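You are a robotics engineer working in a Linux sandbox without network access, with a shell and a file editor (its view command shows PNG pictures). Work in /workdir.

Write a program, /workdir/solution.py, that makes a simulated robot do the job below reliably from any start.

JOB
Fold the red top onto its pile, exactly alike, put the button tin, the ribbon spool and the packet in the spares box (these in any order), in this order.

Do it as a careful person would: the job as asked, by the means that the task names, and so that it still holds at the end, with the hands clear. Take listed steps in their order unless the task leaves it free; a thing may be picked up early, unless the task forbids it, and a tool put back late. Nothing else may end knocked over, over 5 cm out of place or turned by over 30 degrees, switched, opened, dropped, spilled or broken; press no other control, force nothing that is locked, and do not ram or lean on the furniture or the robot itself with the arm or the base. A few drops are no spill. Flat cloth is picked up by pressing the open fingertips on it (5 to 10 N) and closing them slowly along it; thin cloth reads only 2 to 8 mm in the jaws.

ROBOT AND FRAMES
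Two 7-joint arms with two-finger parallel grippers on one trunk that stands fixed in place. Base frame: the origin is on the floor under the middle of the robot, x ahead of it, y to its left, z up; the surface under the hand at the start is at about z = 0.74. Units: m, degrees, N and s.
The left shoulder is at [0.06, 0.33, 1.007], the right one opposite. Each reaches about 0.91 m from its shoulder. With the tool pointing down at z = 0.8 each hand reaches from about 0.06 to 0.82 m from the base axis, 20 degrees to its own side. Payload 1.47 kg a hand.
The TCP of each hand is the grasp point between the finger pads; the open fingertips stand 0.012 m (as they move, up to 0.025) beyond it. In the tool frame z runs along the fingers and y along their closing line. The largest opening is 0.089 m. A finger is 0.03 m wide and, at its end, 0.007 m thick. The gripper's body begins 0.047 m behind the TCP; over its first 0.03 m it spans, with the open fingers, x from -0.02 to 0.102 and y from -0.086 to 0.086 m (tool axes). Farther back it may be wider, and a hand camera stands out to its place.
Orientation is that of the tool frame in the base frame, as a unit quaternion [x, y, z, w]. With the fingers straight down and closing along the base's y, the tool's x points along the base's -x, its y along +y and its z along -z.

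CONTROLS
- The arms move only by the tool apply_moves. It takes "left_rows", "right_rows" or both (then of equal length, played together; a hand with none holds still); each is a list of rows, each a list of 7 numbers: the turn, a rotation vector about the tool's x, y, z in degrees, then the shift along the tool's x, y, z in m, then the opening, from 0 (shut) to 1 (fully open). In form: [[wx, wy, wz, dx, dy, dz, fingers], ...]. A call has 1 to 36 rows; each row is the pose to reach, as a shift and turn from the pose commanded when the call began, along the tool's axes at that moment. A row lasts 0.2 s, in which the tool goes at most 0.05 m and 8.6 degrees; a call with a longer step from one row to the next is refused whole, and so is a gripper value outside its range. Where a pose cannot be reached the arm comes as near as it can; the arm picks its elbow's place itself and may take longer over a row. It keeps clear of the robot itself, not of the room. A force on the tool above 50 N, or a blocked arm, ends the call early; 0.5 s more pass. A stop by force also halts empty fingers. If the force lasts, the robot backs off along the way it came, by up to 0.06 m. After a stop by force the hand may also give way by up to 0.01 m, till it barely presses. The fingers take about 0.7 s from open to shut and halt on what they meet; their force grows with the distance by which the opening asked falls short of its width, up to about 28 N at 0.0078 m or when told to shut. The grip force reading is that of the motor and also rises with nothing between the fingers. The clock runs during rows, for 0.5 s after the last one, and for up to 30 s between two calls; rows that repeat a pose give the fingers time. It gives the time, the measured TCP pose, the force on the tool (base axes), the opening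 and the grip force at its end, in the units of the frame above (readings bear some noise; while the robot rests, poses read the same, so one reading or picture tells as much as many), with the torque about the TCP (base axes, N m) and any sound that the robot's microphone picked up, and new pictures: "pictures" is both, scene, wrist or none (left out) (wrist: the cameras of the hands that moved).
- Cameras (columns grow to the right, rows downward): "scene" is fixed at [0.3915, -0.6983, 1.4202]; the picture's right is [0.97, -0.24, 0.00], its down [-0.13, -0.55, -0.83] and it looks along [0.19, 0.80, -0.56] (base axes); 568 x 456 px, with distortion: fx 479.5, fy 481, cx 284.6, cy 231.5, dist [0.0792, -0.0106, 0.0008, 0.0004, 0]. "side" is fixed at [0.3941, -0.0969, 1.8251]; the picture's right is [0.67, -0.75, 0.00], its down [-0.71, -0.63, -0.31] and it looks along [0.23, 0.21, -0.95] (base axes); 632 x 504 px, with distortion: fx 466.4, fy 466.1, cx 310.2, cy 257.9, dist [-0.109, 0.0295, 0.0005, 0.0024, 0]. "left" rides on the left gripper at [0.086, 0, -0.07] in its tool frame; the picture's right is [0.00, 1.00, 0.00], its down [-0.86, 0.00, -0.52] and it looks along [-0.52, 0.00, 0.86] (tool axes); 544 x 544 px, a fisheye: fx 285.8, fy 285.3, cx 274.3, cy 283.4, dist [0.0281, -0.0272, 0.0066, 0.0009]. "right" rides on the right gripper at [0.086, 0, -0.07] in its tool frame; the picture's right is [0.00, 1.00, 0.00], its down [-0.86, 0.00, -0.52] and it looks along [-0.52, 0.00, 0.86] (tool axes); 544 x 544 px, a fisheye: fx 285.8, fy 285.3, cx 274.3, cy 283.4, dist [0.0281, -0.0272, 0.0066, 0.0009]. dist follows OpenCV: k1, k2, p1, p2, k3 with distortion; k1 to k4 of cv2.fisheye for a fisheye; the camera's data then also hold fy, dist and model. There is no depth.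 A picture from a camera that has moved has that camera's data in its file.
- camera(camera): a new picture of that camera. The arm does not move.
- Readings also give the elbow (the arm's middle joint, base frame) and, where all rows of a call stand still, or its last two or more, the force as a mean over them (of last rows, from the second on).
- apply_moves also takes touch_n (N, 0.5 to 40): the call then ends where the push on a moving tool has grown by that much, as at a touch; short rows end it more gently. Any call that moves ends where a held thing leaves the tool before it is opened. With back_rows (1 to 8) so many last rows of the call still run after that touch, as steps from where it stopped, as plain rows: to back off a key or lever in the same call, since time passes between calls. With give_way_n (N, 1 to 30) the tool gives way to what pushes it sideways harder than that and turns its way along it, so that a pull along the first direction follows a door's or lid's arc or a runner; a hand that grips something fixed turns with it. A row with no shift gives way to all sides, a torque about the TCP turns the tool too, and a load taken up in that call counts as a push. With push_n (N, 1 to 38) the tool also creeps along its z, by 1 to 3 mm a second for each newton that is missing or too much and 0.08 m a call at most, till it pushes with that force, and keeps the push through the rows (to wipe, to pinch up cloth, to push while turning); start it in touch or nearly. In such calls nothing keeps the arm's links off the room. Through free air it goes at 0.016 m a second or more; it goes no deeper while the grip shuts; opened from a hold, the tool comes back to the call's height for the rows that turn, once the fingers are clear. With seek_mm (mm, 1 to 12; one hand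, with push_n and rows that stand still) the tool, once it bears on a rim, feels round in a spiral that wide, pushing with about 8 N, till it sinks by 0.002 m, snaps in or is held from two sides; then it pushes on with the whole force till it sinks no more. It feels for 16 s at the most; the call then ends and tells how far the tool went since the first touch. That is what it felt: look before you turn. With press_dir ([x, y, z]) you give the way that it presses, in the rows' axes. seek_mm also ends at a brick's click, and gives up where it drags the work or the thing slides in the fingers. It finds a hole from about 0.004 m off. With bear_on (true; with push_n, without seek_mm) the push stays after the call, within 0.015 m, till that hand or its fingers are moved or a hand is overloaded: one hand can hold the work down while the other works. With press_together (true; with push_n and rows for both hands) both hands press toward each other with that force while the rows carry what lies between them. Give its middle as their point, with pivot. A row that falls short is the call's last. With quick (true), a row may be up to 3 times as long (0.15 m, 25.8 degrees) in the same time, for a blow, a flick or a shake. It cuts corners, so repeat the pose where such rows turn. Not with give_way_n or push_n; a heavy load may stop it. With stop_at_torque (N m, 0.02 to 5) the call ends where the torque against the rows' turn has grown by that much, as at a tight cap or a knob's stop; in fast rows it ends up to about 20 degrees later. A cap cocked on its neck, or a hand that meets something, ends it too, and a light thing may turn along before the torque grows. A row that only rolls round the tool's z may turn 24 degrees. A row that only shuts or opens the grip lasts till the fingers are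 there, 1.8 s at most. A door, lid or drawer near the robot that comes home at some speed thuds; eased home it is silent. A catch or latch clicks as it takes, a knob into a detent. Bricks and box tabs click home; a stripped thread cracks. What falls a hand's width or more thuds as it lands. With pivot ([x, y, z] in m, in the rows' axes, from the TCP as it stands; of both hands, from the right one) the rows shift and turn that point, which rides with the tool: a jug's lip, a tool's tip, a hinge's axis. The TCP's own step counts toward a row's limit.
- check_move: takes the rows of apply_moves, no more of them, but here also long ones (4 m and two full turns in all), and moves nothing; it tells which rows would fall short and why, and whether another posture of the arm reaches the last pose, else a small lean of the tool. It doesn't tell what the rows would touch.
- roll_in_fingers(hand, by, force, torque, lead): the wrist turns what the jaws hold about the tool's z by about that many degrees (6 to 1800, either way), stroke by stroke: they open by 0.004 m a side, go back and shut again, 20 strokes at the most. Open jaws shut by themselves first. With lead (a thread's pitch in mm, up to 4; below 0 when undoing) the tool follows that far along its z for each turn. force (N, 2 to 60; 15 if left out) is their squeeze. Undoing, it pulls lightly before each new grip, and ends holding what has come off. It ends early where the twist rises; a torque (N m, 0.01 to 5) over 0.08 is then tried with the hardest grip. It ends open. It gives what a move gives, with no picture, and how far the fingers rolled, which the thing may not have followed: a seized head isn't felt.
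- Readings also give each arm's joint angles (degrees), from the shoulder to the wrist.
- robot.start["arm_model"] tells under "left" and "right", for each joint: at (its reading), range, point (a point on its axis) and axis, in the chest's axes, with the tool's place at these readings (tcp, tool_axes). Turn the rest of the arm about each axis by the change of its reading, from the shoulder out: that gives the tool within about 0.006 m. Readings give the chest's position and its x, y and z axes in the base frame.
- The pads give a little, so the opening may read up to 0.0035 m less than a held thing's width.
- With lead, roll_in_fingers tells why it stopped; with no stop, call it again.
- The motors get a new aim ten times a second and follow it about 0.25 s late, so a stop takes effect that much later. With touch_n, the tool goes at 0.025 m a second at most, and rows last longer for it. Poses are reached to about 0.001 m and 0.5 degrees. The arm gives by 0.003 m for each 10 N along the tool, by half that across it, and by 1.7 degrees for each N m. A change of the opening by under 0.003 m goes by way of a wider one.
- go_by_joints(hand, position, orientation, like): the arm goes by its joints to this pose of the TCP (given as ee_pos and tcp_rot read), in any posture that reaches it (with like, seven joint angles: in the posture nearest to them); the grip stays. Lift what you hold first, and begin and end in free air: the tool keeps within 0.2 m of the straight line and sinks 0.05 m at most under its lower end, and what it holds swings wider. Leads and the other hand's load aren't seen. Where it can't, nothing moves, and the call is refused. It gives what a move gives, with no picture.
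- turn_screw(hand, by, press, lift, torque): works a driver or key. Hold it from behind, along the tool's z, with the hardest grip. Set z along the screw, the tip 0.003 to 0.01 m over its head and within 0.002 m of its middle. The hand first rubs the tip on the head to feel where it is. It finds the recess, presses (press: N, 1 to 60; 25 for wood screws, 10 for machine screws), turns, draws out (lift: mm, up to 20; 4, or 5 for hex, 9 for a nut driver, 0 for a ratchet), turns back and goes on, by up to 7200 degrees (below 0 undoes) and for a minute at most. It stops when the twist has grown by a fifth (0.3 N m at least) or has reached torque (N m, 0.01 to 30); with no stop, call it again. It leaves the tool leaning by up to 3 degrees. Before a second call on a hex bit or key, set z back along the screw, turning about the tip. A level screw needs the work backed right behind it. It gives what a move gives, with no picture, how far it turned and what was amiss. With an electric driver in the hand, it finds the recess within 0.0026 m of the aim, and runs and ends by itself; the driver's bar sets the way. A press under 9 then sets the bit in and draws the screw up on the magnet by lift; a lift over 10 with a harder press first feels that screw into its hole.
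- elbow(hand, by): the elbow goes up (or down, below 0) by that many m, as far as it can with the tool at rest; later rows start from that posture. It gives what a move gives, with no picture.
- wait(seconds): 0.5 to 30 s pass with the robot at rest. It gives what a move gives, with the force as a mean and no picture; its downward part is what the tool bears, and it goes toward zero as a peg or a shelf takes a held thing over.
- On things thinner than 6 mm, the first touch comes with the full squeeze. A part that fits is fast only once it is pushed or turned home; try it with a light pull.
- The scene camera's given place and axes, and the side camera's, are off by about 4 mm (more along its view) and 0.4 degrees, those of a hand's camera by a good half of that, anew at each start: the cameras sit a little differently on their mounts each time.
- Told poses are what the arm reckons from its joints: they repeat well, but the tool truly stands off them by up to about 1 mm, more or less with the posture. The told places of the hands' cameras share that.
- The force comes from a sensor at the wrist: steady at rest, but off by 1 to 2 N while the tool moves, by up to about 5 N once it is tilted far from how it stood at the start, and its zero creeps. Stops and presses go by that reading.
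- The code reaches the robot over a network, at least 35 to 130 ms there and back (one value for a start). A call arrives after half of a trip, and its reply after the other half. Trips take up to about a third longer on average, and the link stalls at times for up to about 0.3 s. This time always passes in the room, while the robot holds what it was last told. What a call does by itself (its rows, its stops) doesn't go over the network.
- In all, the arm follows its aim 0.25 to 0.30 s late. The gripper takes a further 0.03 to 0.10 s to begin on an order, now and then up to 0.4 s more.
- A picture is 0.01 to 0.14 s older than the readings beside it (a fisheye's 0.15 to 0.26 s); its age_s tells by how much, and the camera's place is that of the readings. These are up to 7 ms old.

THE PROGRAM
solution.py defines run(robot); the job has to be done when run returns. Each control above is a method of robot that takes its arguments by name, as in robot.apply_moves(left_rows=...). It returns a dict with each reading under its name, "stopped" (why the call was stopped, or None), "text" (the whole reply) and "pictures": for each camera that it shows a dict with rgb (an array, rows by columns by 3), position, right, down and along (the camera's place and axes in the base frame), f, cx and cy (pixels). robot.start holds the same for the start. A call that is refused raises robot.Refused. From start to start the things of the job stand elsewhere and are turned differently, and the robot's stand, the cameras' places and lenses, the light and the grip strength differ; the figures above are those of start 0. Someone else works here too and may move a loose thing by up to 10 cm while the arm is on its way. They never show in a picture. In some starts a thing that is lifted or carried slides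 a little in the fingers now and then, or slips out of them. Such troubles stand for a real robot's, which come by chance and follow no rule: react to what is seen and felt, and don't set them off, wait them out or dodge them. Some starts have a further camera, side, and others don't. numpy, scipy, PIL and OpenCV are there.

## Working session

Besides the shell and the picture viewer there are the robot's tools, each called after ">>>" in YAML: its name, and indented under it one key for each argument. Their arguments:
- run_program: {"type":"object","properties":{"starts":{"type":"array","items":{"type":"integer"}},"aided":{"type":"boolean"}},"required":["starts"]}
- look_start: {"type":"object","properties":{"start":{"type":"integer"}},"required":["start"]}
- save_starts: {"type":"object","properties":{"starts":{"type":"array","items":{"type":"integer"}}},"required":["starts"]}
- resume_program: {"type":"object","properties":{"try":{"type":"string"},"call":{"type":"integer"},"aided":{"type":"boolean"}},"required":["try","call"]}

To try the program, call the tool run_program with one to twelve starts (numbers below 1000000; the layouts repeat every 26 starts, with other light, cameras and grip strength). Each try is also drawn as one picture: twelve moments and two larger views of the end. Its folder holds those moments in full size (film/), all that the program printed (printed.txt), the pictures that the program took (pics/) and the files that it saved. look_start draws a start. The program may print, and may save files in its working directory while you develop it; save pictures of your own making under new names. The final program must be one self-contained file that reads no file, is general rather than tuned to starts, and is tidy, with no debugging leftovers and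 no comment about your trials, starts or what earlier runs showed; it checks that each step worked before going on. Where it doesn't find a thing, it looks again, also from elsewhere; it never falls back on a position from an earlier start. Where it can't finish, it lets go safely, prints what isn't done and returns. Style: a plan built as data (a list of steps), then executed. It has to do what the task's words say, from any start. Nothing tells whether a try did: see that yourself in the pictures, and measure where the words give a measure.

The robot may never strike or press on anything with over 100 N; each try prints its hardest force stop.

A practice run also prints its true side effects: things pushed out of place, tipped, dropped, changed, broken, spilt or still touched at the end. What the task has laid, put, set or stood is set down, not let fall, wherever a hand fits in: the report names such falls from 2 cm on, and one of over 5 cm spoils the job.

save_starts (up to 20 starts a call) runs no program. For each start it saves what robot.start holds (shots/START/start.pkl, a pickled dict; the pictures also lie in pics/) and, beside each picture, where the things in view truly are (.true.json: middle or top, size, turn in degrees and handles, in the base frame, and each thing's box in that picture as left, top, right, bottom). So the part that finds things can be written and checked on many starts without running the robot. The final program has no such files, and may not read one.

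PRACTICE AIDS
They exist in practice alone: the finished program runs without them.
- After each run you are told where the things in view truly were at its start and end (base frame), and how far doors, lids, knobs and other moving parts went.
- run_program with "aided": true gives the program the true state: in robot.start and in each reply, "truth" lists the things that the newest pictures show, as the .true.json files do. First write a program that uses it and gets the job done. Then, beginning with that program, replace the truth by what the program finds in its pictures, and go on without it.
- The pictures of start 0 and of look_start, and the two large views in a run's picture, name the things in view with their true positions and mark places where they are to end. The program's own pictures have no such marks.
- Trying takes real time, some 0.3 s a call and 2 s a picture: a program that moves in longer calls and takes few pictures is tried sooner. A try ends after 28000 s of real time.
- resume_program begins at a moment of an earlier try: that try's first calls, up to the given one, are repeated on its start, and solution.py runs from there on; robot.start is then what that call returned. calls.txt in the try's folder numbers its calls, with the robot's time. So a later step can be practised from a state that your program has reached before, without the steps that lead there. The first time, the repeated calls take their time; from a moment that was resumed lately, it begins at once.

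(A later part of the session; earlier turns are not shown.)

>>> run_program:
  starts: [46,11,4,29,33,8,22,9,16,20,24,39]
  aided: true

```text
start 46: the program ran to its end; ended at 401 s after 219 calls; force stops 0; side effects: none; picture: runs/030_start46/film.png
truly, at the start (base frame, m): red top middle [0.452, 0.167, 0.772], its own corners (two of the hem, then the upper outer ends) [[0.452, 0.087, 0.741], [0.448, 0.16, 0.741], [0.553, 0.21, 0.741], [0.372, 0.116, 0.741]], the middle of its top edge [0.479, 0.249, 0.745], 20% lying open; button tin middle [0.702, -0.037, 0.758], turned -130.0 degrees; spares box top [0.632, -0.281, 0.753], turned -93.0 degrees; ribbon spool middle [0.649, -0.165, 0.761], turned -120.0 degrees; packet middle [0.576, -0.018, 0.756], turned 119.0 degrees; folded red top middle [0.361, -0.304, 0.801], turned -90.0 degrees; folded red top middle [0.369, -0.298, 0.78], turned -89.0 degrees; folded red top middle [0.361, -0.307, 0.759], turned -92.0 degrees; order board middle [0.361, -0.303, 0.744], turned -90.0 degrees; spares board middle [0.636, -0.201, 0.744], turned -93.0 degrees; spares box middle [0.632, -0.281, 0.766], turned -93.0 degrees
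truly, at the end (base frame, m): red top middle [0.448, -0.032, 0.767], its own corners (two of the hem, then the upper outer ends) [[0.488, -0.01, 0.745], [0.436, -0.016, 0.741], [0.353, 0.025, 0.747], [0.425, 0.021, 0.787]], the middle of its top edge [0.46, -0.076, 0.75], 18% lying open; button tin middle [0.674, -0.093, 0.759], turned -114.0 degrees; spares box top [0.639, -0.278, 0.753], turned -96.0 degrees; ribbon spool middle [0.663, -0.164, 0.761], turned -124.0 degrees; packet middle [0.46, -0.115, 0.75], turned 163.0 degrees; folded red top middle [0.361, -0.304, 0.801], turned -90.0 degrees; folded red top middle [0.369, -0.298, 0.78], turned -89.0 degrees; folded red top middle [0.361, -0.307, 0.759], turned -92.0 degrees; order board middle [0.361, -0.303, 0.744], turned -90.0 degrees; spares box middle [0.639, -0.278, 0.766], turned -96.0 degrees; spares board middle [0.648, -0.198, 0.744], turned -96.0 degrees
make room for folding: the fingers didn't get the packet
spread the top out: stopped in row 29 (left hand): the held thing left the tool; the commanded pose is now the measured one
spread the top out: stopped in row 18 (left hand): the held thing left the tool; the commanded pose is now the measured one
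make room for folding: the packet isn't in view
find the red top, its pile and the spares: the packet isn't in view
find the red top, its pile and the spares: the packet isn't in view
find the red top, its pile and the spares: the packet isn't in view
find the red top, its pile and the spares: the packet isn't in view
Not done: find the red top, its pile and the spares; make room for folding; spread the top out; turn it face down; draw it near; smooth it; fold in the right side; bring in the right corner; slide the top to the middle; fold in the left side; bring in the left corner; fold the top in half; lay it on its pile; pat it flat

start 11: the program ran to its end; ended at 201 s after 107 calls; force stops 0; side effects: none; picture: runs/030_start11/film.png
truly, at the start (base frame, m): red top middle [0.49, 0.163, 0.772], its own corners (two of the hem, then the upper outer ends) [[0.486, 0.084, 0.741], [0.486, 0.157, 0.741], [0.594, 0.201, 0.741], [0.407, 0.117, 0.741]], the middle of its top edge [0.522, 0.244, 0.745], 20% lying open; button tin middle [0.698, -0.075, 0.757], turned -163.0 degrees; spares box top [0.74, -0.319, 0.753], turned -85.0 degrees; ribbon spool middle [0.752, -0.17, 0.761], turned 153.0 degrees; packet middle [0.625, -0.097, 0.757], turned 168.0 degrees; folded red top middle [0.468, -0.305, 0.801], turned -89.0 degrees; folded red top middle [0.476, -0.298, 0.78], turned -88.0 degrees
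truly, at the end (base frame, m): red top middle [0.463, 0.198, 0.745], its own corners (two of the hem, then the upper outer ends) [[0.322, 0.406, 0.742], [0.269, 0.112, 0.683], [0.505, -0.044, 0.751], [0.617, 0.387, 0.741]], the middle of its top edge [0.473, 0.195, 0.742], 71% lying open; button tin middle [0.698, -0.075, 0.757], turned -163.0 degrees; spares box top [0.74, -0.319, 0.753], turned -85.0 degrees; ribbon spool middle [0.752, -0.17, 0.761], turned 153.0 degrees; packet middle [0.625, -0.097, 0.757], turned 168.0 degrees; folded red top middle [0.468, -0.305, 0.801], turned -89.0 degrees; folded red top middle [0.476, -0.298, 0.78], turned -88.0 degrees; folded red top middle [0.468, -0.306, 0.759], turned -90.0 degrees; order board middle [0.467, -0.304, 0.744], turned -89.0 degrees; spares box middle [0.74, -0.319, 0.766], turned -85.0 degrees; spares board middle [0.732, -0.239, 0.744], turned -85.0 degrees
turn it face down: the fingers caught too little cloth
Not done: spread the top out; turn it face down; draw it near; smooth it; fold in the right side; bring in the right corner; slide the top to the middle; fold in the left side; bring in the left corner; fold the top in half; lay it on its pile; pat it flat

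start 4: the program ran to its end; ended at 289 s after 148 calls; force stops 0; side effects: none; picture: runs/030_start4/film.png
truly, at the start (base frame, m): red top middle [0.48, -0.005, 0.772], its own corners (two of the hem, then the upper outer ends) [[0.484, -0.084, 0.741], [0.476, -0.012, 0.741], [0.578, 0.044, 0.741], [0.403, -0.06, 0.741]], the middle of its top edge [0.502, 0.079, 0.745], 21% lying open; button tin middle [0.6, -0.132, 0.75], turned -13.0 degrees; spares box top [0.655, -0.413, 0.753], turned 175.0 degrees; ribbon spool middle [0.701, -0.123, 0.752], turned -156.0 degrees; packet middle [0.667, -0.253, 0.759], turned 128.0 degrees; folded red top middle [0.365, -0.411, 0.801], turned -88.0 degrees; folded red top middle [0.373, -0.404, 0.78], turned -87.0 degrees; folded red top middle [0.367, -0.412, 0.759], turned -90.0 degrees; spares board middle [0.61, -0.36, 0.744], turned -90.0 degrees; order board middle [0.365, -0.41, 0.744], turned -88.0 degrees; spares box middle [0.655, -0.413, 0.766], turned 175.0 degrees
truly, at the end (base frame, m): red top middle [0.35, -0.414, 0.822], its own corners (two of the hem, then the upper outer ends) [[0.453, -0.381, 0.822], [0.467, -0.459, 0.82], [0.355, -0.368, 0.83], [0.389, -0.448, 0.822]], the middle of its top edge [0.465, -0.407, 0.816], 28% lying open; button tin middle [0.761, -0.202, 0.75], turned -14.0 degrees; spares box top [0.655, -0.413, 0.753], turned 175.0 degrees; ribbon spool middle [0.701, -0.123, 0.752], turned -156.0 degrees; packet middle [0.667, -0.253, 0.759], turned 128.0 degrees; folded red top middle [0.365, -0.411, 0.801], turned -88.0 degrees; folded red top middle [0.373, -0.404, 0.78], turned -87.0 degrees; folded red top middle [0.367, -0.412, 0.759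], turned -90.0 degrees; order board middle [0.365, -0.41, 0.744], turned -88.0 degrees; spares board middle [0.61, -0.36, 0.744], turned -90.0 degrees; spares box middle [0.655, -0.413, 0.766], turned 175.0 degrees
All done.

start 29: the program ran to its end; ended at 263 s after 144 calls; force stops 0; side effects: none; picture: runs/030_start29/film.png
truly, at the start (base frame, m): red top middle [0.403, 0.052, 0.772], its own corners (two of the hem, then the upper outer ends) [[0.409, -0.027, 0.741], [0.399, 0.045, 0.741], [0.5, 0.103, 0.741], [0.327, -0.005, 0.741]], the middle of its top edge [0.423, 0.136, 0.745], 21% lying open; button tin middle [0.667, -0.219, 0.759], turned -37.0 degrees; spares box top [0.61, -0.34, 0.753], turned -90.0 degrees; ribbon spool middle [0.515, -0.117, 0.758], turned 86.0 degrees; packet middle [0.58, -0.212, 0.759], turned -164.0 degrees; folded red top middle [0.368, -0.356, 0.801], turned -90.0 degrees; folded red top middle [0.375, -0.351, 0.78], turned -89.0 degrees; folded red top middle [0.368, -0.359, 0.759], turned -92.0 degrees; order board middle [0.368, -0.356, 0.744], turned -90.0 degrees
truly, at the end (base frame, m): red top middle [0.353, -0.349, 0.823], its own corners (two of the hem, then the upper outer ends) [[0.457, -0.333, 0.821], [0.446, -0.389, 0.82], [0.356, -0.332, 0.824], [0.392, -0.386, 0.822]], the middle of its top edge [0.468, -0.333, 0.814], 27% lying open; button tin middle [0.667, -0.219, 0.759], turned -37.0 degrees; spares box top [0.61, -0.34, 0.753], turned -90.0 degrees; ribbon spool middle [0.477, -0.157, 0.752], turned 91.0 degrees; packet middle [0.58, -0.212, 0.759], turned -164.0 degrees; folded red top middle [0.368, -0.356, 0.801], turned -90.0 degrees; folded red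 top middle [0.375, -0.351, 0.78], turned -89.0 degrees; folded red top middle [0.368, -0.359, 0.759], turned -92.0 degrees; order board middle [0.368, -0.356, 0.744], turned -90.0 degrees; spares box middle [0.61, -0.34, 0.766], turned -90.0 degrees; spares board middle [0.61, -0.26, 0.744], turned -90.0 degrees
make room for folding: stopped in row 5 (right hand): the held thing left the tool; the commanded pose is now the measured one
All done.

start 33: the program ran to its end; ended at 275 s after 145 calls; force stops 0; side effects: none; picture: runs/030_start33/film.png
truly, at the start (base frame, m): red top middle [0.421, 0.094, 0.772], its own corners (two of the hem, then the upper outer ends) [[0.414, 0.015, 0.741], [0.417, 0.088, 0.741], [0.526, 0.128, 0.741], [0.337, 0.052, 0.741]], the middle of its top edge [0.456, 0.174, 0.745], 20% lying open; button tin middle [0.76, -0.208, 0.75], turned 102.0 degrees; spares box top [0.618, -0.347, 0.753], turned -89.0 degrees; ribbon spool middle [0.594, -0.159, 0.761], turned 117.0 degrees; packet middle [0.764, 0.033, 0.75], turned -21.0 degrees; folded red top middle [0.356, -0.349, 0.801], turned -95.0 degrees; folded red top middle [0.362, -0.347, 0.78], turned -94.0 degrees
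truly, at the end (base frame, m): red top middle [0.349, -0.349, 0.823], its own corners (two of the hem, then the upper outer ends) [[0.434, -0.297, 0.813], [0.429, -0.4, 0.835], [0.385, -0.326, 0.827], [0.376, -0.382, 0.819]], the middle of its top edge [0.464, -0.366, 0.813], 29% lying open; button tin middle [0.76, -0.208, 0.75], turned 102.0 degrees; spares box top [0.618, -0.347, 0.753], turned -89.0 degrees; ribbon spool middle [0.594, -0.159, 0.761], turned 117.0 degrees; packet middle [0.472, -0.133, 0.75], turned -24.0 degrees; folded red top middle [0.356, -0.349, 0.801], turned -95.0 degrees; folded red top middle [0.362, -0.347, 0.78], turned -94.0 degrees; folded red top middle [0.356, -0.355, 0.759], turned -96.0 degrees; order board middle [0.356, -0.348, 0.744], turned -95.0 degrees; spares box middle [0.618, -0.347, 0.766], turned -89.0 degrees; spares board middle [0.617, -0.267, 0.744], turned -89.0 degrees
All done.

start 8: the program ran to its end; ended at 327 s after 174 calls; force stops 0; side effects: none; picture: runs/030_start8/film.png
truly, at the start (base frame, m): red top middle [0.408, 0.176, 0.772], its own corners (two of the hem, then the upper outer ends) [[0.421, 0.098, 0.741], [0.405, 0.169, 0.741], [0.501, 0.235, 0.741], [0.338, 0.113, 0.741]], the middle of its top edge [0.422, 0.262, 0.745], 20% lying open; button tin middle [0.746, -0.072, 0.75], turned 136.0 degrees; spares box top [0.61, -0.24, 0.753], turned -90.0 degrees; ribbon spool middle [0.602, 0.017, 0.757], turned -97.0 degrees; packet middle [0.739, 0.139, 0.75], turned -41.0 degrees; folded red top middle [0.36, -0.203, 0.801], turned -89.0 degrees
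truly, at the end (base frame, m): red top middle [0.341, -0.204, 0.823], its own corners (two of the hem, then the upper outer ends) [[0.445, -0.12, 0.815], [0.459, -0.208, 0.817], [0.347, -0.165, 0.835], [0.359, -0.236, 0.821]], the middle of its top edge [0.452, -0.202, 0.823], 28% lying open; button tin middle [0.764, -0.17, 0.75], turned 136.0 degrees; spares box top [0.612, -0.225, 0.753], turned -91.0 degrees; ribbon spool middle [0.632, -0.086, 0.761], turned -98.0 degrees; packet middle [0.576, -0.109, 0.759], turned -43.0 degrees; folded red top middle [0.36, -0.203, 0.801], turned -89.0 degrees; folded red top middle [0.368, -0.197, 0.78], turned -88.0 degrees; folded red top middle [0.36, -0.205, 0.759], turned -91.0 degrees; order board middle [0.36, -0.202, 0.744], turned -89.0 degrees; spares box middle [0.612, -0.225, 0.766], turned -91.0 degrees; spares board middle [0.613, -0.145, 0.744], turned -91.0 degrees
All done.

start 22: the program ran to its end; ended at 317 s after 162 calls; force stops 0; side effects: none; picture: runs/030_start22/film.png
truly, at the start (base frame, m): red top middle [0.387, 0.24, 0.772], its own corners (two of the hem, then the upper outer ends) [[0.373, 0.162, 0.741], [0.381, 0.234, 0.741], [0.494, 0.265, 0.741], [0.299, 0.204, 0.741]], the middle of its top edge [0.428, 0.316, 0.745], 20% lying open; button tin middle [0.592, 0.121, 0.75], turned 98.0 degrees; spares box top [0.609, -0.255, 0.753], turned -90.0 degrees; ribbon spool middle [0.739, -0.068, 0.752], turned 170.0 degrees; packet middle [0.5, -0.038, 0.755], turned -174.0 degrees; folded red top middle [0.353, -0.245, 0.801], turned -92.0 degrees; folded red top middle [0.359, -0.241, 0.78], turned -91.0 degrees; folded red top middle [0.353, -0.249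, 0.759], turned -93.0 degrees
truly, at the end (base frame, m): red top middle [0.34, -0.243, 0.823], its own corners (two of the hem, then the upper outer ends) [[0.442, -0.232, 0.822], [0.454, -0.294, 0.817], [0.336, -0.222, 0.823], [0.362, -0.284, 0.823]], the middle of its top edge [0.448, -0.232, 0.82], 26% lying open; button tin middle [0.763, -0.176, 0.75], turned 99.0 degrees; spares box top [0.609, -0.255, 0.753], turned -90.0 degrees; ribbon spool middle [0.763, -0.256, 0.752], turned 170.0 degrees; packet middle [0.6, -0.112, 0.759], turned -174.0 degrees; folded red top middle [0.353, -0.245, 0.801], turned -92.0 degrees; folded red top middle [0.359, -0.241, 0.78], turned -91.0 degrees; folded red top middle [0.353, -0.249, 0.759], turned -93.0 degrees; order board middle [0.353, -0.244, 0.744], turned -92.0 degrees; spares box middle [0.609, -0.255, 0.766], turned -90.0 degrees; spares board middle [0.61, -0.175, 0.744], turned -90.0 degrees
All done.

start 9: the program ran to its end; ended at 301 s after 158 calls; force stops 0; side effects: none; picture: runs/030_start9/film.png
truly, at the start (base frame, m): red top middle [0.469, 0.046, 0.772], its own corners (two of the hem, then the upper outer ends) [[0.484, -0.032, 0.741], [0.467, 0.038, 0.741], [0.561, 0.107, 0.741], [0.4, -0.019, 0.741]], the middle of its top edge [0.481, 0.132, 0.745], 21% lying open; button tin middle [0.619, 0.054, 0.75], turned -93.0 degrees; spares box top [0.639, -0.295, 0.753], turned -167.0 degrees; ribbon spool middle [0.703, -0.157, 0.759], turned -31.0 degrees; packet middle [0.529, -0.103, 0.759], turned 20.0 degrees; folded red top middle [0.348, -0.36, 0.801], turned -87.0 degrees; folded red top middle [0.355, -0.352, 0.78], turned -86.0 degrees; folded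 red top middle [0.351, -0.36, 0.759], turned -88.0 degrees; spares board middle [0.61, -0.26, 0.744], turned -90.0 degrees; order board middle [0.348, -0.359, 0.744], turned -87.0 degrees; spares box middle [0.639, -0.295, 0.766], turned -167.0 degrees
truly, at the end (base frame, m): red top middle [0.339, -0.356, 0.825], its own corners (two of the hem, then the upper outer ends) [[0.419, -0.328, 0.829], [0.442, -0.371, 0.819], [0.356, -0.319, 0.839], [0.38, -0.386, 0.828]], the middle of its top edge [0.446, -0.366, 0.816], 26% lying open; button tin middle [0.778, -0.22, 0.75], turned -95.0 degrees; spares box top [0.639, -0.295, 0.753], turned -167.0 degrees; ribbon spool middle [0.703, -0.157, 0.759], turned -31.0 degrees; packet middle [0.607, -0.156, 0.759], turned 18.0 degrees; folded red top middle [0.348, -0.36, 0.801], turned -87.0 degrees; folded red top middle [0.355, -0.352, 0.78], turned -86.0 degrees; folded red top middle [0.351, -0.36, 0.759], turned -88.0 degrees; order board middle [0.348, -0.359, 0.744], turned -87.0 degrees; spares board middle [0.61, -0.26, 0.744], turned -90.0 degrees; spares box middle [0.639, -0.295, 0.766], turned -167.0 degrees
All done.

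start 16: the program ran to its end; ended at 306 s after 159 calls; force stops 0; side effects: none; picture: runs/030_start16/film.png
truly, at the start (base frame, m): red top middle [0.378, 0.105, 0.772], its own corners (two of the hem, then the upper outer ends) [[0.37, 0.027, 0.741], [0.374, 0.099, 0.741], [0.483, 0.138, 0.741], [0.294, 0.064, 0.741]], the middle of its top edge [0.414, 0.184, 0.745], 20% lying open; button tin middle [0.753, -0.137, 0.75], turned -1.0 degrees; spares box top [0.662, -0.321, 0.753], turned -96.0 degrees; ribbon spool middle [0.662, -0.126, 0.761], turned 105.0 degrees; packet middle [0.659, 0.021, 0.75], turned -104.0 degrees; folded red top middle [0.357, -0.248, 0.801], turned -94.0 degrees; folded red top middle [0.362, -0.246, 0.78], turned -93.0 degrees; folded red top middle [0.356, -0.254, 0.759], turned -96.0 degrees; order board middle [0.356, -0.247, 0.744], turned -94.0 degrees; spares board middle [0.607, -0.271, 0.744], turned -89.0 degrees; spares box middle [0.662, -0.321, 0.766], turned -96.0 degrees
truly, at the end (base frame, m): red top middle [0.335, -0.247, 0.824], its own corners (two of the hem, then the upper outer ends) [[0.41, -0.219, 0.814], [0.443, -0.273, 0.815], [0.35, -0.203, 0.841], [0.371, -0.292, 0.821]], the middle of its top edge [0.449, -0.254, 0.813], 26% lying open; button tin middle [0.753, -0.137, 0.75], turned -1.0 degrees; spares box top [0.662, -0.321, 0.753], turned -96.0 degrees; ribbon spool middle [0.662, -0.126, 0.761], turned 105.0 degrees; packet middle [0.59, -0.184, 0.759], turned -102.0 degrees; folded red top middle [0.356, -0.248, 0.801], turned -94.0 degrees; folded red top middle [0.362, -0.246, 0.78], turned -93.0 degrees; folded red top middle [0.356, -0.254, 0.759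], turned -96.0 degrees; order board middle [0.356, -0.247, 0.744], turned -94.0 degrees; spares board middle [0.607, -0.271, 0.744], turned -89.0 degrees; spares box middle [0.662, -0.321, 0.766], turned -96.0 degrees
make room for folding: the fingers didn't get the packet
All done.

start 20: the program ran to its end; ended at 292 s after 157 calls; force stops 0; side effects: none; picture: runs/030_start20/film.png
truly, at the start (base frame, m): red top middle [0.452, 0.167, 0.772], its own corners (two of the hem, then the upper outer ends) [[0.452, 0.087, 0.741], [0.448, 0.16, 0.741], [0.553, 0.21, 0.741], [0.372, 0.116, 0.741]], the middle of its top edge [0.479, 0.249, 0.745], 20% lying open; button tin middle [0.702, -0.037, 0.758], turned -130.0 degrees; spares box top [0.632, -0.281, 0.753], turned -93.0 degrees; ribbon spool middle [0.649, -0.165, 0.761], turned -120.0 degrees; packet middle [0.576, -0.018, 0.756], turned 119.0 degrees; folded red top middle [0.361, -0.304, 0.801], turned -90.0 degrees; folded red top middle [0.369, -0.298, 0.78], turned -89.0 degrees; folded red top middle [0.361, -0.307, 0.759], turned -92.0 degrees; order board middle [0.361, -0.303, 0.744], turned -90.0 degrees; spares board middle [0.636, -0.201, 0.744], turned -93.0 degrees
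truly, at the end (base frame, m): red top middle [0.349, -0.303, 0.824], its own corners (two of the hem, then the upper outer ends) [[0.4, -0.3, 0.821], [0.427, -0.338, 0.814], [0.392, -0.268, 0.834], [0.393, -0.356, 0.83]], the middle of its top edge [0.471, -0.3, 0.813], 28% lying open; button tin middle [0.785, -0.206, 0.75], turned 110.0 degrees; spares box top [0.634, -0.279, 0.753], turned -94.0 degrees; ribbon spool middle [0.653, -0.164, 0.761], turned -121.0 degrees; packet middle [0.643, -0.087, 0.759], turned 120.0 degrees; folded red top middle [0.361, -0.304, 0.801], turned -90.0 degrees; folded red top middle [0.369, -0.298, 0.78], turned -89.0 degrees; folded red top middle [0.361, -0.307, 0.759], turned -92.0 degrees; order board middle [0.361, -0.303, 0.744], turned -90.0 degrees; spares box middle [0.634, -0.279, 0.766], turned -94.0 degrees; spares board middle [0.639, -0.199, 0.744], turned -94.0 degrees
make room for folding: stopped in row 9 (right hand): the held thing left the tool; the commanded pose is now the measured one
All done.

start 24: the program ran to its end; ended at 317 s after 160 calls; force stops 0; side effects: none; picture: runs/030_start24/film.png
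truly, at the start (base frame, m): red top middle [0.377, 0.241, 0.772], its own corners (two of the hem, then the upper outer ends) [[0.348, 0.167, 0.741], [0.371, 0.236, 0.741], [0.487, 0.244, 0.741], [0.284, 0.223, 0.741]], the middle of its top edge [0.432, 0.307, 0.745], 20% lying open; button tin middle [0.742, -0.161, 0.75], turned 94.0 degrees; spares box top [0.61, -0.24, 0.753], turned -90.0 degrees; ribbon spool middle [0.632, -0.018, 0.761], turned 4.0 degrees; packet middle [0.526, -0.009, 0.759], turned 35.0 degrees
truly, at the end (base frame, m): red top middle [0.34, -0.224, 0.825], its own corners (two of the hem, then the upper outer ends) [[0.41, -0.227, 0.816], [0.416, -0.298, 0.816], [0.365, -0.203, 0.827], [0.396, -0.254, 0.826]], the middle of its top edge [0.46, -0.221, 0.813], 28% lying open; button tin middle [0.742, -0.161, 0.75], turned 94.0 degrees; spares box top [0.617, -0.257, 0.753], turned -98.0 degrees; ribbon spool middle [0.773, -0.25, 0.752], turned 3.0 degrees; packet middle [0.634, -0.124, 0.759], turned 28.0 degrees; folded red top middle [0.357, -0.23, 0.801], turned -93.0 degrees; folded red top middle [0.363, -0.226, 0.78], turned -92.0 degrees; folded red top middle [0.357, -0.234, 0.759], turned -94.0 degrees; order board middle [0.357, -0.229, 0.744], turned -93.0 degrees; spares box middle [0.617, -0.257, 0.766], turned -98.0 degrees; spares board middle [0.628, -0.178, 0.744], turned -98.0 degrees
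All done.

start 39: the program ran to its end; ended at 277 s after 146 calls; force stops 0; side effects: none; picture: runs/030_start39/film.png
truly, at the start (base frame, m): red top middle [0.489, 0.168, 0.772], its own corners (two of the hem, then the upper outer ends) [[0.481, 0.089, 0.741], [0.485, 0.161, 0.741], [0.595, 0.199, 0.741], [0.404, 0.126, 0.741]], the middle of its top edge [0.526, 0.246, 0.745], 20% lying open; button tin middle [0.629, -0.088, 0.759], turned -74.0 degrees; spares box top [0.611, -0.303, 0.753], turned -90.0 degrees; ribbon spool middle [0.756, -0.143, 0.752], turned -111.0 degrees; packet middle [0.698, 0.013, 0.75], turned -134.0 degrees; folded red top middle [0.349, -0.29, 0.801], turned -87.0 degrees; folded red top middle [0.357, -0.282, 0.78], turned -85.0 degrees; folded red top middle [0.352, -0.29, 0.759], turned -88.0 degrees; order board middle [0.349, -0.289, 0.744], turned -87.0 degrees; spares board middle [0.611, -0.223, 0.744], turned -90.0 degrees; spares box middle [0.611, -0.303, 0.766], turned -90.0 degrees
truly, at the end (base frame, m): red top middle [0.332, -0.286, 0.823], its own corners (two of the hem, then the upper outer ends) [[0.43, -0.238, 0.828], [0.442, -0.283, 0.824], [0.326, -0.267, 0.826], [0.347, -0.32, 0.824]], the middle of its top edge [0.439, -0.275, 0.825], 26% lying open; button tin middle [0.629, -0.088, 0.759], turned -74.0 degrees; spares box top [0.611, -0.303, 0.753], turned -90.0 degrees; ribbon spool middle [0.756, -0.143, 0.752], turned -111.0 degrees; packet middle [0.629, -0.162, 0.759], turned -132.0 degrees; folded red top middle [0.349, -0.29, 0.801], turned -87.0 degrees; folded red top middle [0.357, -0.282, 0.78], turned -85.0 degrees; folded red top middle [0.352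, -0.29, 0.759], turned -88.0 degrees; order board middle [0.349, -0.289, 0.744], turned -87.0 degrees; spares box middle [0.611, -0.303, 0.766], turned -90.0 degrees; spares board middle [0.611, -0.223, 0.744], turned -90.0 degrees
All done.
```

```bash
cd /workdir/dev; W=450 python show.py 030 E; O=b W=300 python show.py 030 -2,-1,E; python t_on.py 030; cat ../runs/030_start46/log.txt | cut -c1-260
```

```text
11 first [(0.038, (0.92)), (0.028, (0.67))] | sq0.92 ext [-106  111  -86   98] sl1.0 print [9 6] -4.4 629
16 first [(0.04, (0.89)), (0.029, (0.67))] | sq0.92 ext [-114  105  -89   95] sl1.1 print [2 3] -3.8 594 | sq0.93 ext [-126  102  -94   95] sl2.9 print [0 4] 3.4 594
20 first [(0.04, (0.9)), (0.029, (0.67))] | sq0.92 ext [-111  107  -88   96] sl0.8 print [6 4] -5.9 592 | sq0.92 ext [-119  121  -90   94] sl-1.0 print [25 10] 2.6 582
22 first [(0.04, (0.91)), (0.031, (0.69))] | sq0.93 ext [-110  111  -90   96] sl1.3 print [7 2] -3.7 673 | sq0.93 ext [-114  112  -94  101] sl4.6 print [ 4 20] -0.4 603
24 first [(0.04, (0.91)), (0.031, (0.68))] | sq0.93 ext [-109  110  -87   96] sl1.5 print [8 5] -3.2 588 | sq0.89 ext [-123  117  -89  107] sl4.4 print [18 24] -5.5 577
29 first [(0.036, (0.82)), (0.028, (0.71))] | sq0.94 ext [-110  106  -88   94] sl1.2 print [5 4] -6.0 585 | sq0.92 ext [-116  110  -86  106] sl2.1 print [ 8 33] 3.0 575
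33 first [(0.036, (0.79)), (0.028, (0.69))] | sq0.93 ext [-109  108  -88   94] sl0.9 print [7 4] -5.8 622 | sq0.88 ext [-108  117 -101  101] sl-1.6 print [18 -1] -1.1 580
39 first [(0.04, (0.91)), (0.028, (0.67))] | sq0.93 ext [-107  112  -84   99] sl1.2 print [10  7] -5.9 617 | sq0.90 ext [-119  111  -84  110] sl5.2 print [1 8] 14.6 581
4 first [(0.031, (0.69)), (0.025, (0.72))] | sq0.92 ext [-110  105  -88   93] sl1.1 print [5 2] -7.3 585 | sq0.93 ext [-116  105  -96   95] sl2.0 print [1 2] 5.2 536
46 first [(0.039, (0.89)), (0.028, (0.67))] | sq0.93 ext [-109  107  -88   92] sl1.3 print [5 2] -5.3 585 | sq0.93 ext [-99 103 -82  86] sl1.1 print [11  2] -4.6 449
8 first [(0.039, (0.89)), (0.028, (0.7))] | sq0.92 ext [-110  107  -89   94] sl1.1 print [5 3] -6.7 623 | sq0.93 ext [-121  105 -100   98] sl3.5 print [-3 -6] 13.6 590
9 first [(0.03, (0.68)), (0.026, (0.71))] | sq0.92 ext [-109  108  -86   95] sl1.6 print [6 5] -5.5 637 | sq0.91 ext [-116  109  -85   99] sl2.4 print [12  2] -3.3 578
46
[pile] 13/26 [0.358, -0.304] 1.123 [0.217, 0.182] 0.8 0.932
[lane] 14/30 0.19 0.579 [0.255, 0.28] -16.699
   top [[0.452,0.087,0.741],[0.448,0.16,0.741],[0.553,0.21,0.741],[0.372,0.116,0.741]] neck [0.479, 0.249, 0.745] open 0.2 z 0.851
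[find] 16/41
     tin 0.85 [ 0 -2] t25 | pool 0.57 [ 0 -1] | cket 1.03 [ 3 -2]a1 t10 |  box 0.76 [1 2]a3
[over] 26/55 r:[0.579,-0.02,0.85] y300 l[0,0] Fz0 w61.2 j24 packet [-0.004, 0.003]
    cket 1.13 [-1  1]a1 t10
[gripped] 34/68 r:[0.574,-0.018,0.744] y300 l[0,0] Fz0 w0.0 j21 0.74
PRINT make room for folding: the fingers didn't get the packet
[find] 42/86
     tin 0.60 [-1 -5] t19 | pool 0.60 [ 0 -1] | cket 1.01 [ 5 -4]a1 |  box 0.85 [1 1]a0
TROUBLE check failed: make room for folding
[find] 42/93
     tin 0.62 [-1 -5] t19 | pool 0.60 [ 0 -1] | cket 1.03 [ 7 -5]a1 |  box 0.84 [1 2]a0
[over] 52/107 r:[0.498,-0.014,0.85] y156 l[0,0] Fz0 w61.2 j13 packet [-0.003, 0.002]
    cket 1.06 [ 4 -3]a1
[gripped] 59/117 r:[0.494,-0.013,0.744] y156 l[0,0] Fz-0 w34.3 j11 0.74
[carried] 61/122 r:[0.464,-0.112,0.8] y156 l[0,0] Fz0 w34.3 j11
[down] 66/133 r:[0.465,-0.113,0.744] y156 l[0,0] Fz0 w34.3 j10 0.739
[over] 72/147 r:[0.721,-0.04,0.85] y204 l[7,3] Fz-0 w65.6 j13 button tin [-0.0, 0.004]
     tin 0.89 [-1 -1] t19
[gripped] 79/158 r:[0.72,-0.036,0.755] y203 l[7,3] Fz0 w41.5 j12 0.749
[carried] 80/163 r:[0.672,-0.092,0.801] y204 l[7,3] Fz0 w41.5 j13
[down] 83/168 r:[0.672,-0.091,0.764] y204 l[7,3] Fz0 w41.5 j12 0.758
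[find] 89/182
     tin 0.89 [-2 -1] | pool 0.59 [-2 -1] | cket 1.08 [ 3 -2]a0 |  box 0.86 [1 2]a0
[ready] 98/196 [64.0, -56.2, -34.6, 157.7, -41.5, 58.9, 37.6]
   top [[0.452,0.087,0.741],[0.448,0.16,0.741],[0.553,0.21,0.741],[0.372,0.116,0.741]] neck [0.479, 0.249, 0.745] open 0.2 z 0.851
[shut] 102/273 l:[0.376,0.127,0.747] y161 l[19,-7] Fz7 w4.1 j-46 r:[0.538,0.215,0.748] y114 l[-10,24] Fz6 w3.1 j4
[taut] 111/496 l:[0.488,0.457,1.14] y43 l[0,0] Fz-0 w3.7 j-55 r:[0.352,0.004,1.14] y203 l[0,0] Fz-0 w2.7 j10 0.236 1.3 4.4 scene
   top [[0.454,0.352,0.847],[0.344,0.087,0.857],[0.355,0.008,1.139],[0.49,0.458,1.131]] neck [0.459, 0.226, 1.065] open 0.21 z 1.155
[release] 116/604 l:[0.593,0.421,0.748] y43 l[0,0] Fz3 w3.7 j-82 r:[0.46,-0.024,0.748] y203 l[0,0] Fz2 w2.7 j6
[spread] 126/679 [0.551, 0.186] 164.026 0.321 0.158
   top [[0.292,0.416,0.742],[0.205,0.124,0.753],[0.455,-0.019,0.743],[0.598,0.41,0.741]] neck [0.504, 0.211, 0.742] open 0.74 z 0.773
[page] 126/679 0.297 0.624
[shut] 136/749 l:[0.3,0.389,0.745] y254 l[-3,-11] Fz6 w3.1 j21 r:[0.231,0.151,0.745] y74 l[3,12] Fz5 w2.0 j-22
[release] 146/942 l:[0.9,0.217,0.749] y254 l[40,-5] Fz3 w2.7 j14 r:[0.832,-0.024,0.751] y74 l[32,13] Fz3 w2.0 j-29
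[turned] 154/998 [0.502, 0.203] -15.141 0.428 0.006 0.14 0.231 0.15
   top [[0.942,0.222,0.758],[0.866,-0.066,0.756],[0.551,-0.037,0.752],[0.671,0.291,0.741]] neck [0.507, 0.197, 0.742] open 0.84 z 0.771
TROUBLE check failed: turn it face down
[spread] 159/1007 [0.808, 0.056] 158.974 0.339 0.177
   top [[0.942,0.222,0.758],[0.866,-0.066,0.756],[0.551,-0.037,0.752],[0.671,0.291,0.741]] neck [0.507, 0.197, 0.742] open 0.84 z 0.771
[page] 159/1007 0.267 0.317
[shut] 169/1073 l:[0.594,0.272,0.745] y249 l[-4,-11] Fz7 w2.0 j1 r:[0.527,0.034,0.745] y69 l[5,12] Fz7 w2.0 j2
[release] 178/1261 l:[0.888,0.159,0.749] y249 l[39,-8] Fz4 w2.0 j-2 r:[0.822,-0.083,0.749] y69 l[23,7] Fz6 w2.0 j-6
[turned] 187/1365 [0.66, 0.192] -38.857 0.352 0.0 0.104 0.181 0.162
   top [[0.721,0.24,0.744],[0.599,0.019,0.742],[0.846,-0.127,0.751],[0.897,0.198,0.747]] neck [0.849, 0.055, 0.749] open 0.62 z 0.787
TROUBLE check failed: turn it face down
[spread] 189/1370 [0.764, 0.154] 204.023 0.212 0.103
   top [[0.721,0.24,0.744],[0.599,0.019,0.742],[0.846,-0.127,0.751],[0.897,0.198,0.747]] neck [0.849, 0.055, 0.749] open 0.62 z 0.787
TROUBLE check failed: spread the top out
[find] 191/1377
     tin 0.88 [0 0] | pool 0.60 [ 0 -1] | cket 1.00 [ 6 -2]a5 |  box 0.85 [2 1]a0
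[ready] 204/1399 [-15.1, 42.9, 15.5, 56.1, 4.5, 86.0, -133.6]
   top [[0.721,0.24,0.744],[0.599,0.019,0.742],[0.846,-0.127,0.751],[0.897,0.198,0.747]] neck [0.849, 0.055, 0.749] open 0.62 z 0.787
[shut] 209/1477 l:[0.727,0.219,0.746] y50 l[-10,-12] Fz7 w4.1 j14 r:[0.743,-0.015,0.749] y13 l[20,4] Fz1 w2.0 j-35
   TEXT left joints allow a turn about the tool's z of: [20.0, -320.0] right joints allow a turn about the tool's z of: [140.0, -200.0] stopped in row 29 (left hand): the held thing left the tool; the commanded pose is now the measured one [-23.8, -6.1, 9.8, 9
   MOVE TROUBLE stopped in row 29 (left hand): the held thing left the tool; the commanded pose is now the measured one ('left', [0.477, 0.422, 1.14, 43.301, 0.0, 0.0, nan], [0.478, 0.422, 1.138, 43.943, -0.636, -0.875, 0.0], [-23.8, -6.1, 9.8, 91.1, 1.8, 95.7
PRINT spread the top out: stopped in row 29 (left hand): the held thing left the tool; the commanded pose is now the measured one
[spread] 241/2122 [0.484, 0.049] 186.078 0.199 0.05
   top [[0.361,0.056,0.743],[0.377,0.105,0.79],[0.316,0.011,0.751],[0.438,0.089,0.741]] neck [0.307, 0.053, 0.742] open 0.15 z 0.846
TROUBLE check failed: spread the top out
[find] 243/2130
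     tin 0.87 [0 0] | pool 0.59 [0 0] | cket 1.01 [ 6 -2]a5 |  box 0.85 [1 2]a0
[ready] 253/2148 [-2.1, -61.4, 24.9, 161.5, 39.4, 67.1, -57.9]
   top [[0.361,0.056,0.743],[0.377,0.105,0.79],[0.316,0.011,0.751],[0.438,0.089,0.741]] neck [0.307, 0.053, 0.742] open 0.15 z 0.846
[shut] 257/2273 l:[0.321,0.071,0.751] y121 l[11,-17] Fz5 w3.1 j65 r:[0.46,0.039,0.748] y84 l[2,20] Fz6 w4.1 j23
   TEXT left joints allow a turn about the tool's z of: [140.0, -360.0] right joints allow a turn about the tool's z of: [130.0, -220.0] stopped in row 18 (left hand): the held thing left the tool; the commanded pose is now the measured one [-1.2, -30.9, -0.3,
   MOVE TROUBLE stopped in row 18 (left hand): the held thing left the tool; the commanded pose is now the measured one ('left', [0.477, 0.422, 1.14, 43.301, 0.0, 0.0, nan], [0.382, 0.318, 1.114, 63.974, 2.758, -4.632, 0.0], [-1.2, -30.9, -0.3, 118.0, 4.4, 90.
PRINT spread the top out: stopped in row 18 (left hand): the held thing left the tool; the commanded pose is now the measured one
[spread] 285/2646 [0.527, -0.09] 149.408 0.219 0.035
   top [[0.488,-0.01,0.745],[0.436,-0.016,0.741],[0.353,0.025,0.747],[0.425,0.021,0.787]] neck [0.46, -0.076, 0.75] open 0.18 z 0.815
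TROUBLE check failed: spread the top out
[find] 287/2652
     tin 0.87 [0 1] | pool 0.60 [ 1 -1] | cket 0.63 [ 6 -2]a5 |  box 0.85 [1 1]a0
[find] 291/2659
    cket 0.63 [ 6 -2]a5
[find] 294/2664
    cket 0.62 [ 6 -2]a5
[find] 298/2670
    cket 0.63 [ 6 -2]a5
[find] 301/2675
    cket 0.59 [ 6 -2]a5
PRINT make room for folding: the packet isn't in view
TROUBLE check failed: make room for folding
[find] 307/2683
     tin 0.88 [0 0] | pool 0.60 [0 0] | cket 0.63 [ 6 -2]a5 |  box 0.85 [1 1]a0
[find] 311/2689
    cket 0.63 [ 6 -2]a5
[find] 314/2694
    cket 0.62 [ 6 -2]a5
[find] 318/2700
    cket 0.63 [ 6 -2]a5
[find] 320/2705
    cket 0.59 [ 6 -2]a5
PRINT find the red top, its pile and the spares: the packet isn't in view
TROUBLE check failed: find the red top, its pile and the spares
[pile] 328/2714 [0.358, -0.304] 1.146 [0.218, 0.182] 0.8 0.931
[lane] 330/2717 0.19 0.579 [0.255, 0.28] -16.699
   top [[0.488,-0.01,0.745],[0.436,-0.016,0.741],[0.353,0.025,0.747],[0.425,0.021,0.787]] neck [0.46, -0.076, 0.75] open 0.18 z 0.815
[find] 332/2722
     tin 0.88 [0 0] | pool 0.60 [0 0] | cket 0.63 [ 6 -2]a5 |  box 0.84 [1 2]a0
[find] 336/2727
    cket 0.63 [ 6 -2]a5
[find] 339/2731
    cket 0.63 [ 6 -2]a5
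[find] 343/2735
    cket 0.63 [ 6 -2]a5
[find] 345/2740
    cket 0.59 [ 6 -2]a5
PRINT find the red top, its pile and the spares: the packet isn't in view
TROUBLE check failed: find the red top, its pile and the spares
[pile] 353/2749 [0.358, -0.304] 1.146 [0.218, 0.182] 0.8 0.93
[lane] 355/2752 0.187 0.579 [0.255, 0.28] -16.699
   top [[0.488,-0.01,0.745],[0.436,-0.016,0.741],[0.353,0.025,0.747],[0.425,0.021,0.787]] neck [0.46, -0.076, 0.75] open 0.18 z 0.815
[find] 357/2757
     tin 0.87 [0 0] | pool 0.59 [0 0] | cket 0.63 [ 6 -2]a5 |  box 0.85 [1 2]a0
[find] 361/2763
    cket 0.63 [ 6 -2]a5
[find] 364/2769
    cket 0.63 [ 6 -2]a5
[find] 367/2773
    cket 0.63 [ 6 -2]a5
[find] 370/2778
    cket 0.59 [ 6 -2]a5
PRINT find the red top, its pile and the spares: the packet isn't in view
TROUBLE check failed: find the red top, its pile and the spares
[pile] 378/2788 [0.358, -0.304] 1.123 [0.218, 0.182] 0.8 0.931
[lane] 379/2791 0.187 0.579 [0.255, 0.28] -16.699
   top [[0.488,-0.01,0.745],[0.436,-0.016,0.741],[0.353,0.025,0.747],[0.425,0.021,0.787]] neck [0.46, -0.076, 0.75] open 0.18 z 0.815
[find] 381/2797
     tin 0.87 [0 0] | pool 0.60 [ 0 -1] | cket 0.63 [ 6 -2]a5 |  box 0.86 [1 1]a0
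[find] 385/2803
    cket 0.63 [ 6 -2]a5
[find] 388/2808
    cket 0.63 [ 6 -2]a5
[find] 392/2813
    cket 0.63 [ 6 -2]a5
[find] 395/2818
    cket 0.59 [ 6 -2]a5
PRINT find the red top, its pile and the spares: the packet isn't in view
TROUBLE check failed: find the red top, its pile and the spares
PRINT Not done: find the red top, its pile and the spares; make room for folding; spread the top out; turn it face down; draw it near; smooth it; fold in the right side; bring in the right corner; slide the top to the middle; fold in the left side; bring in th
```

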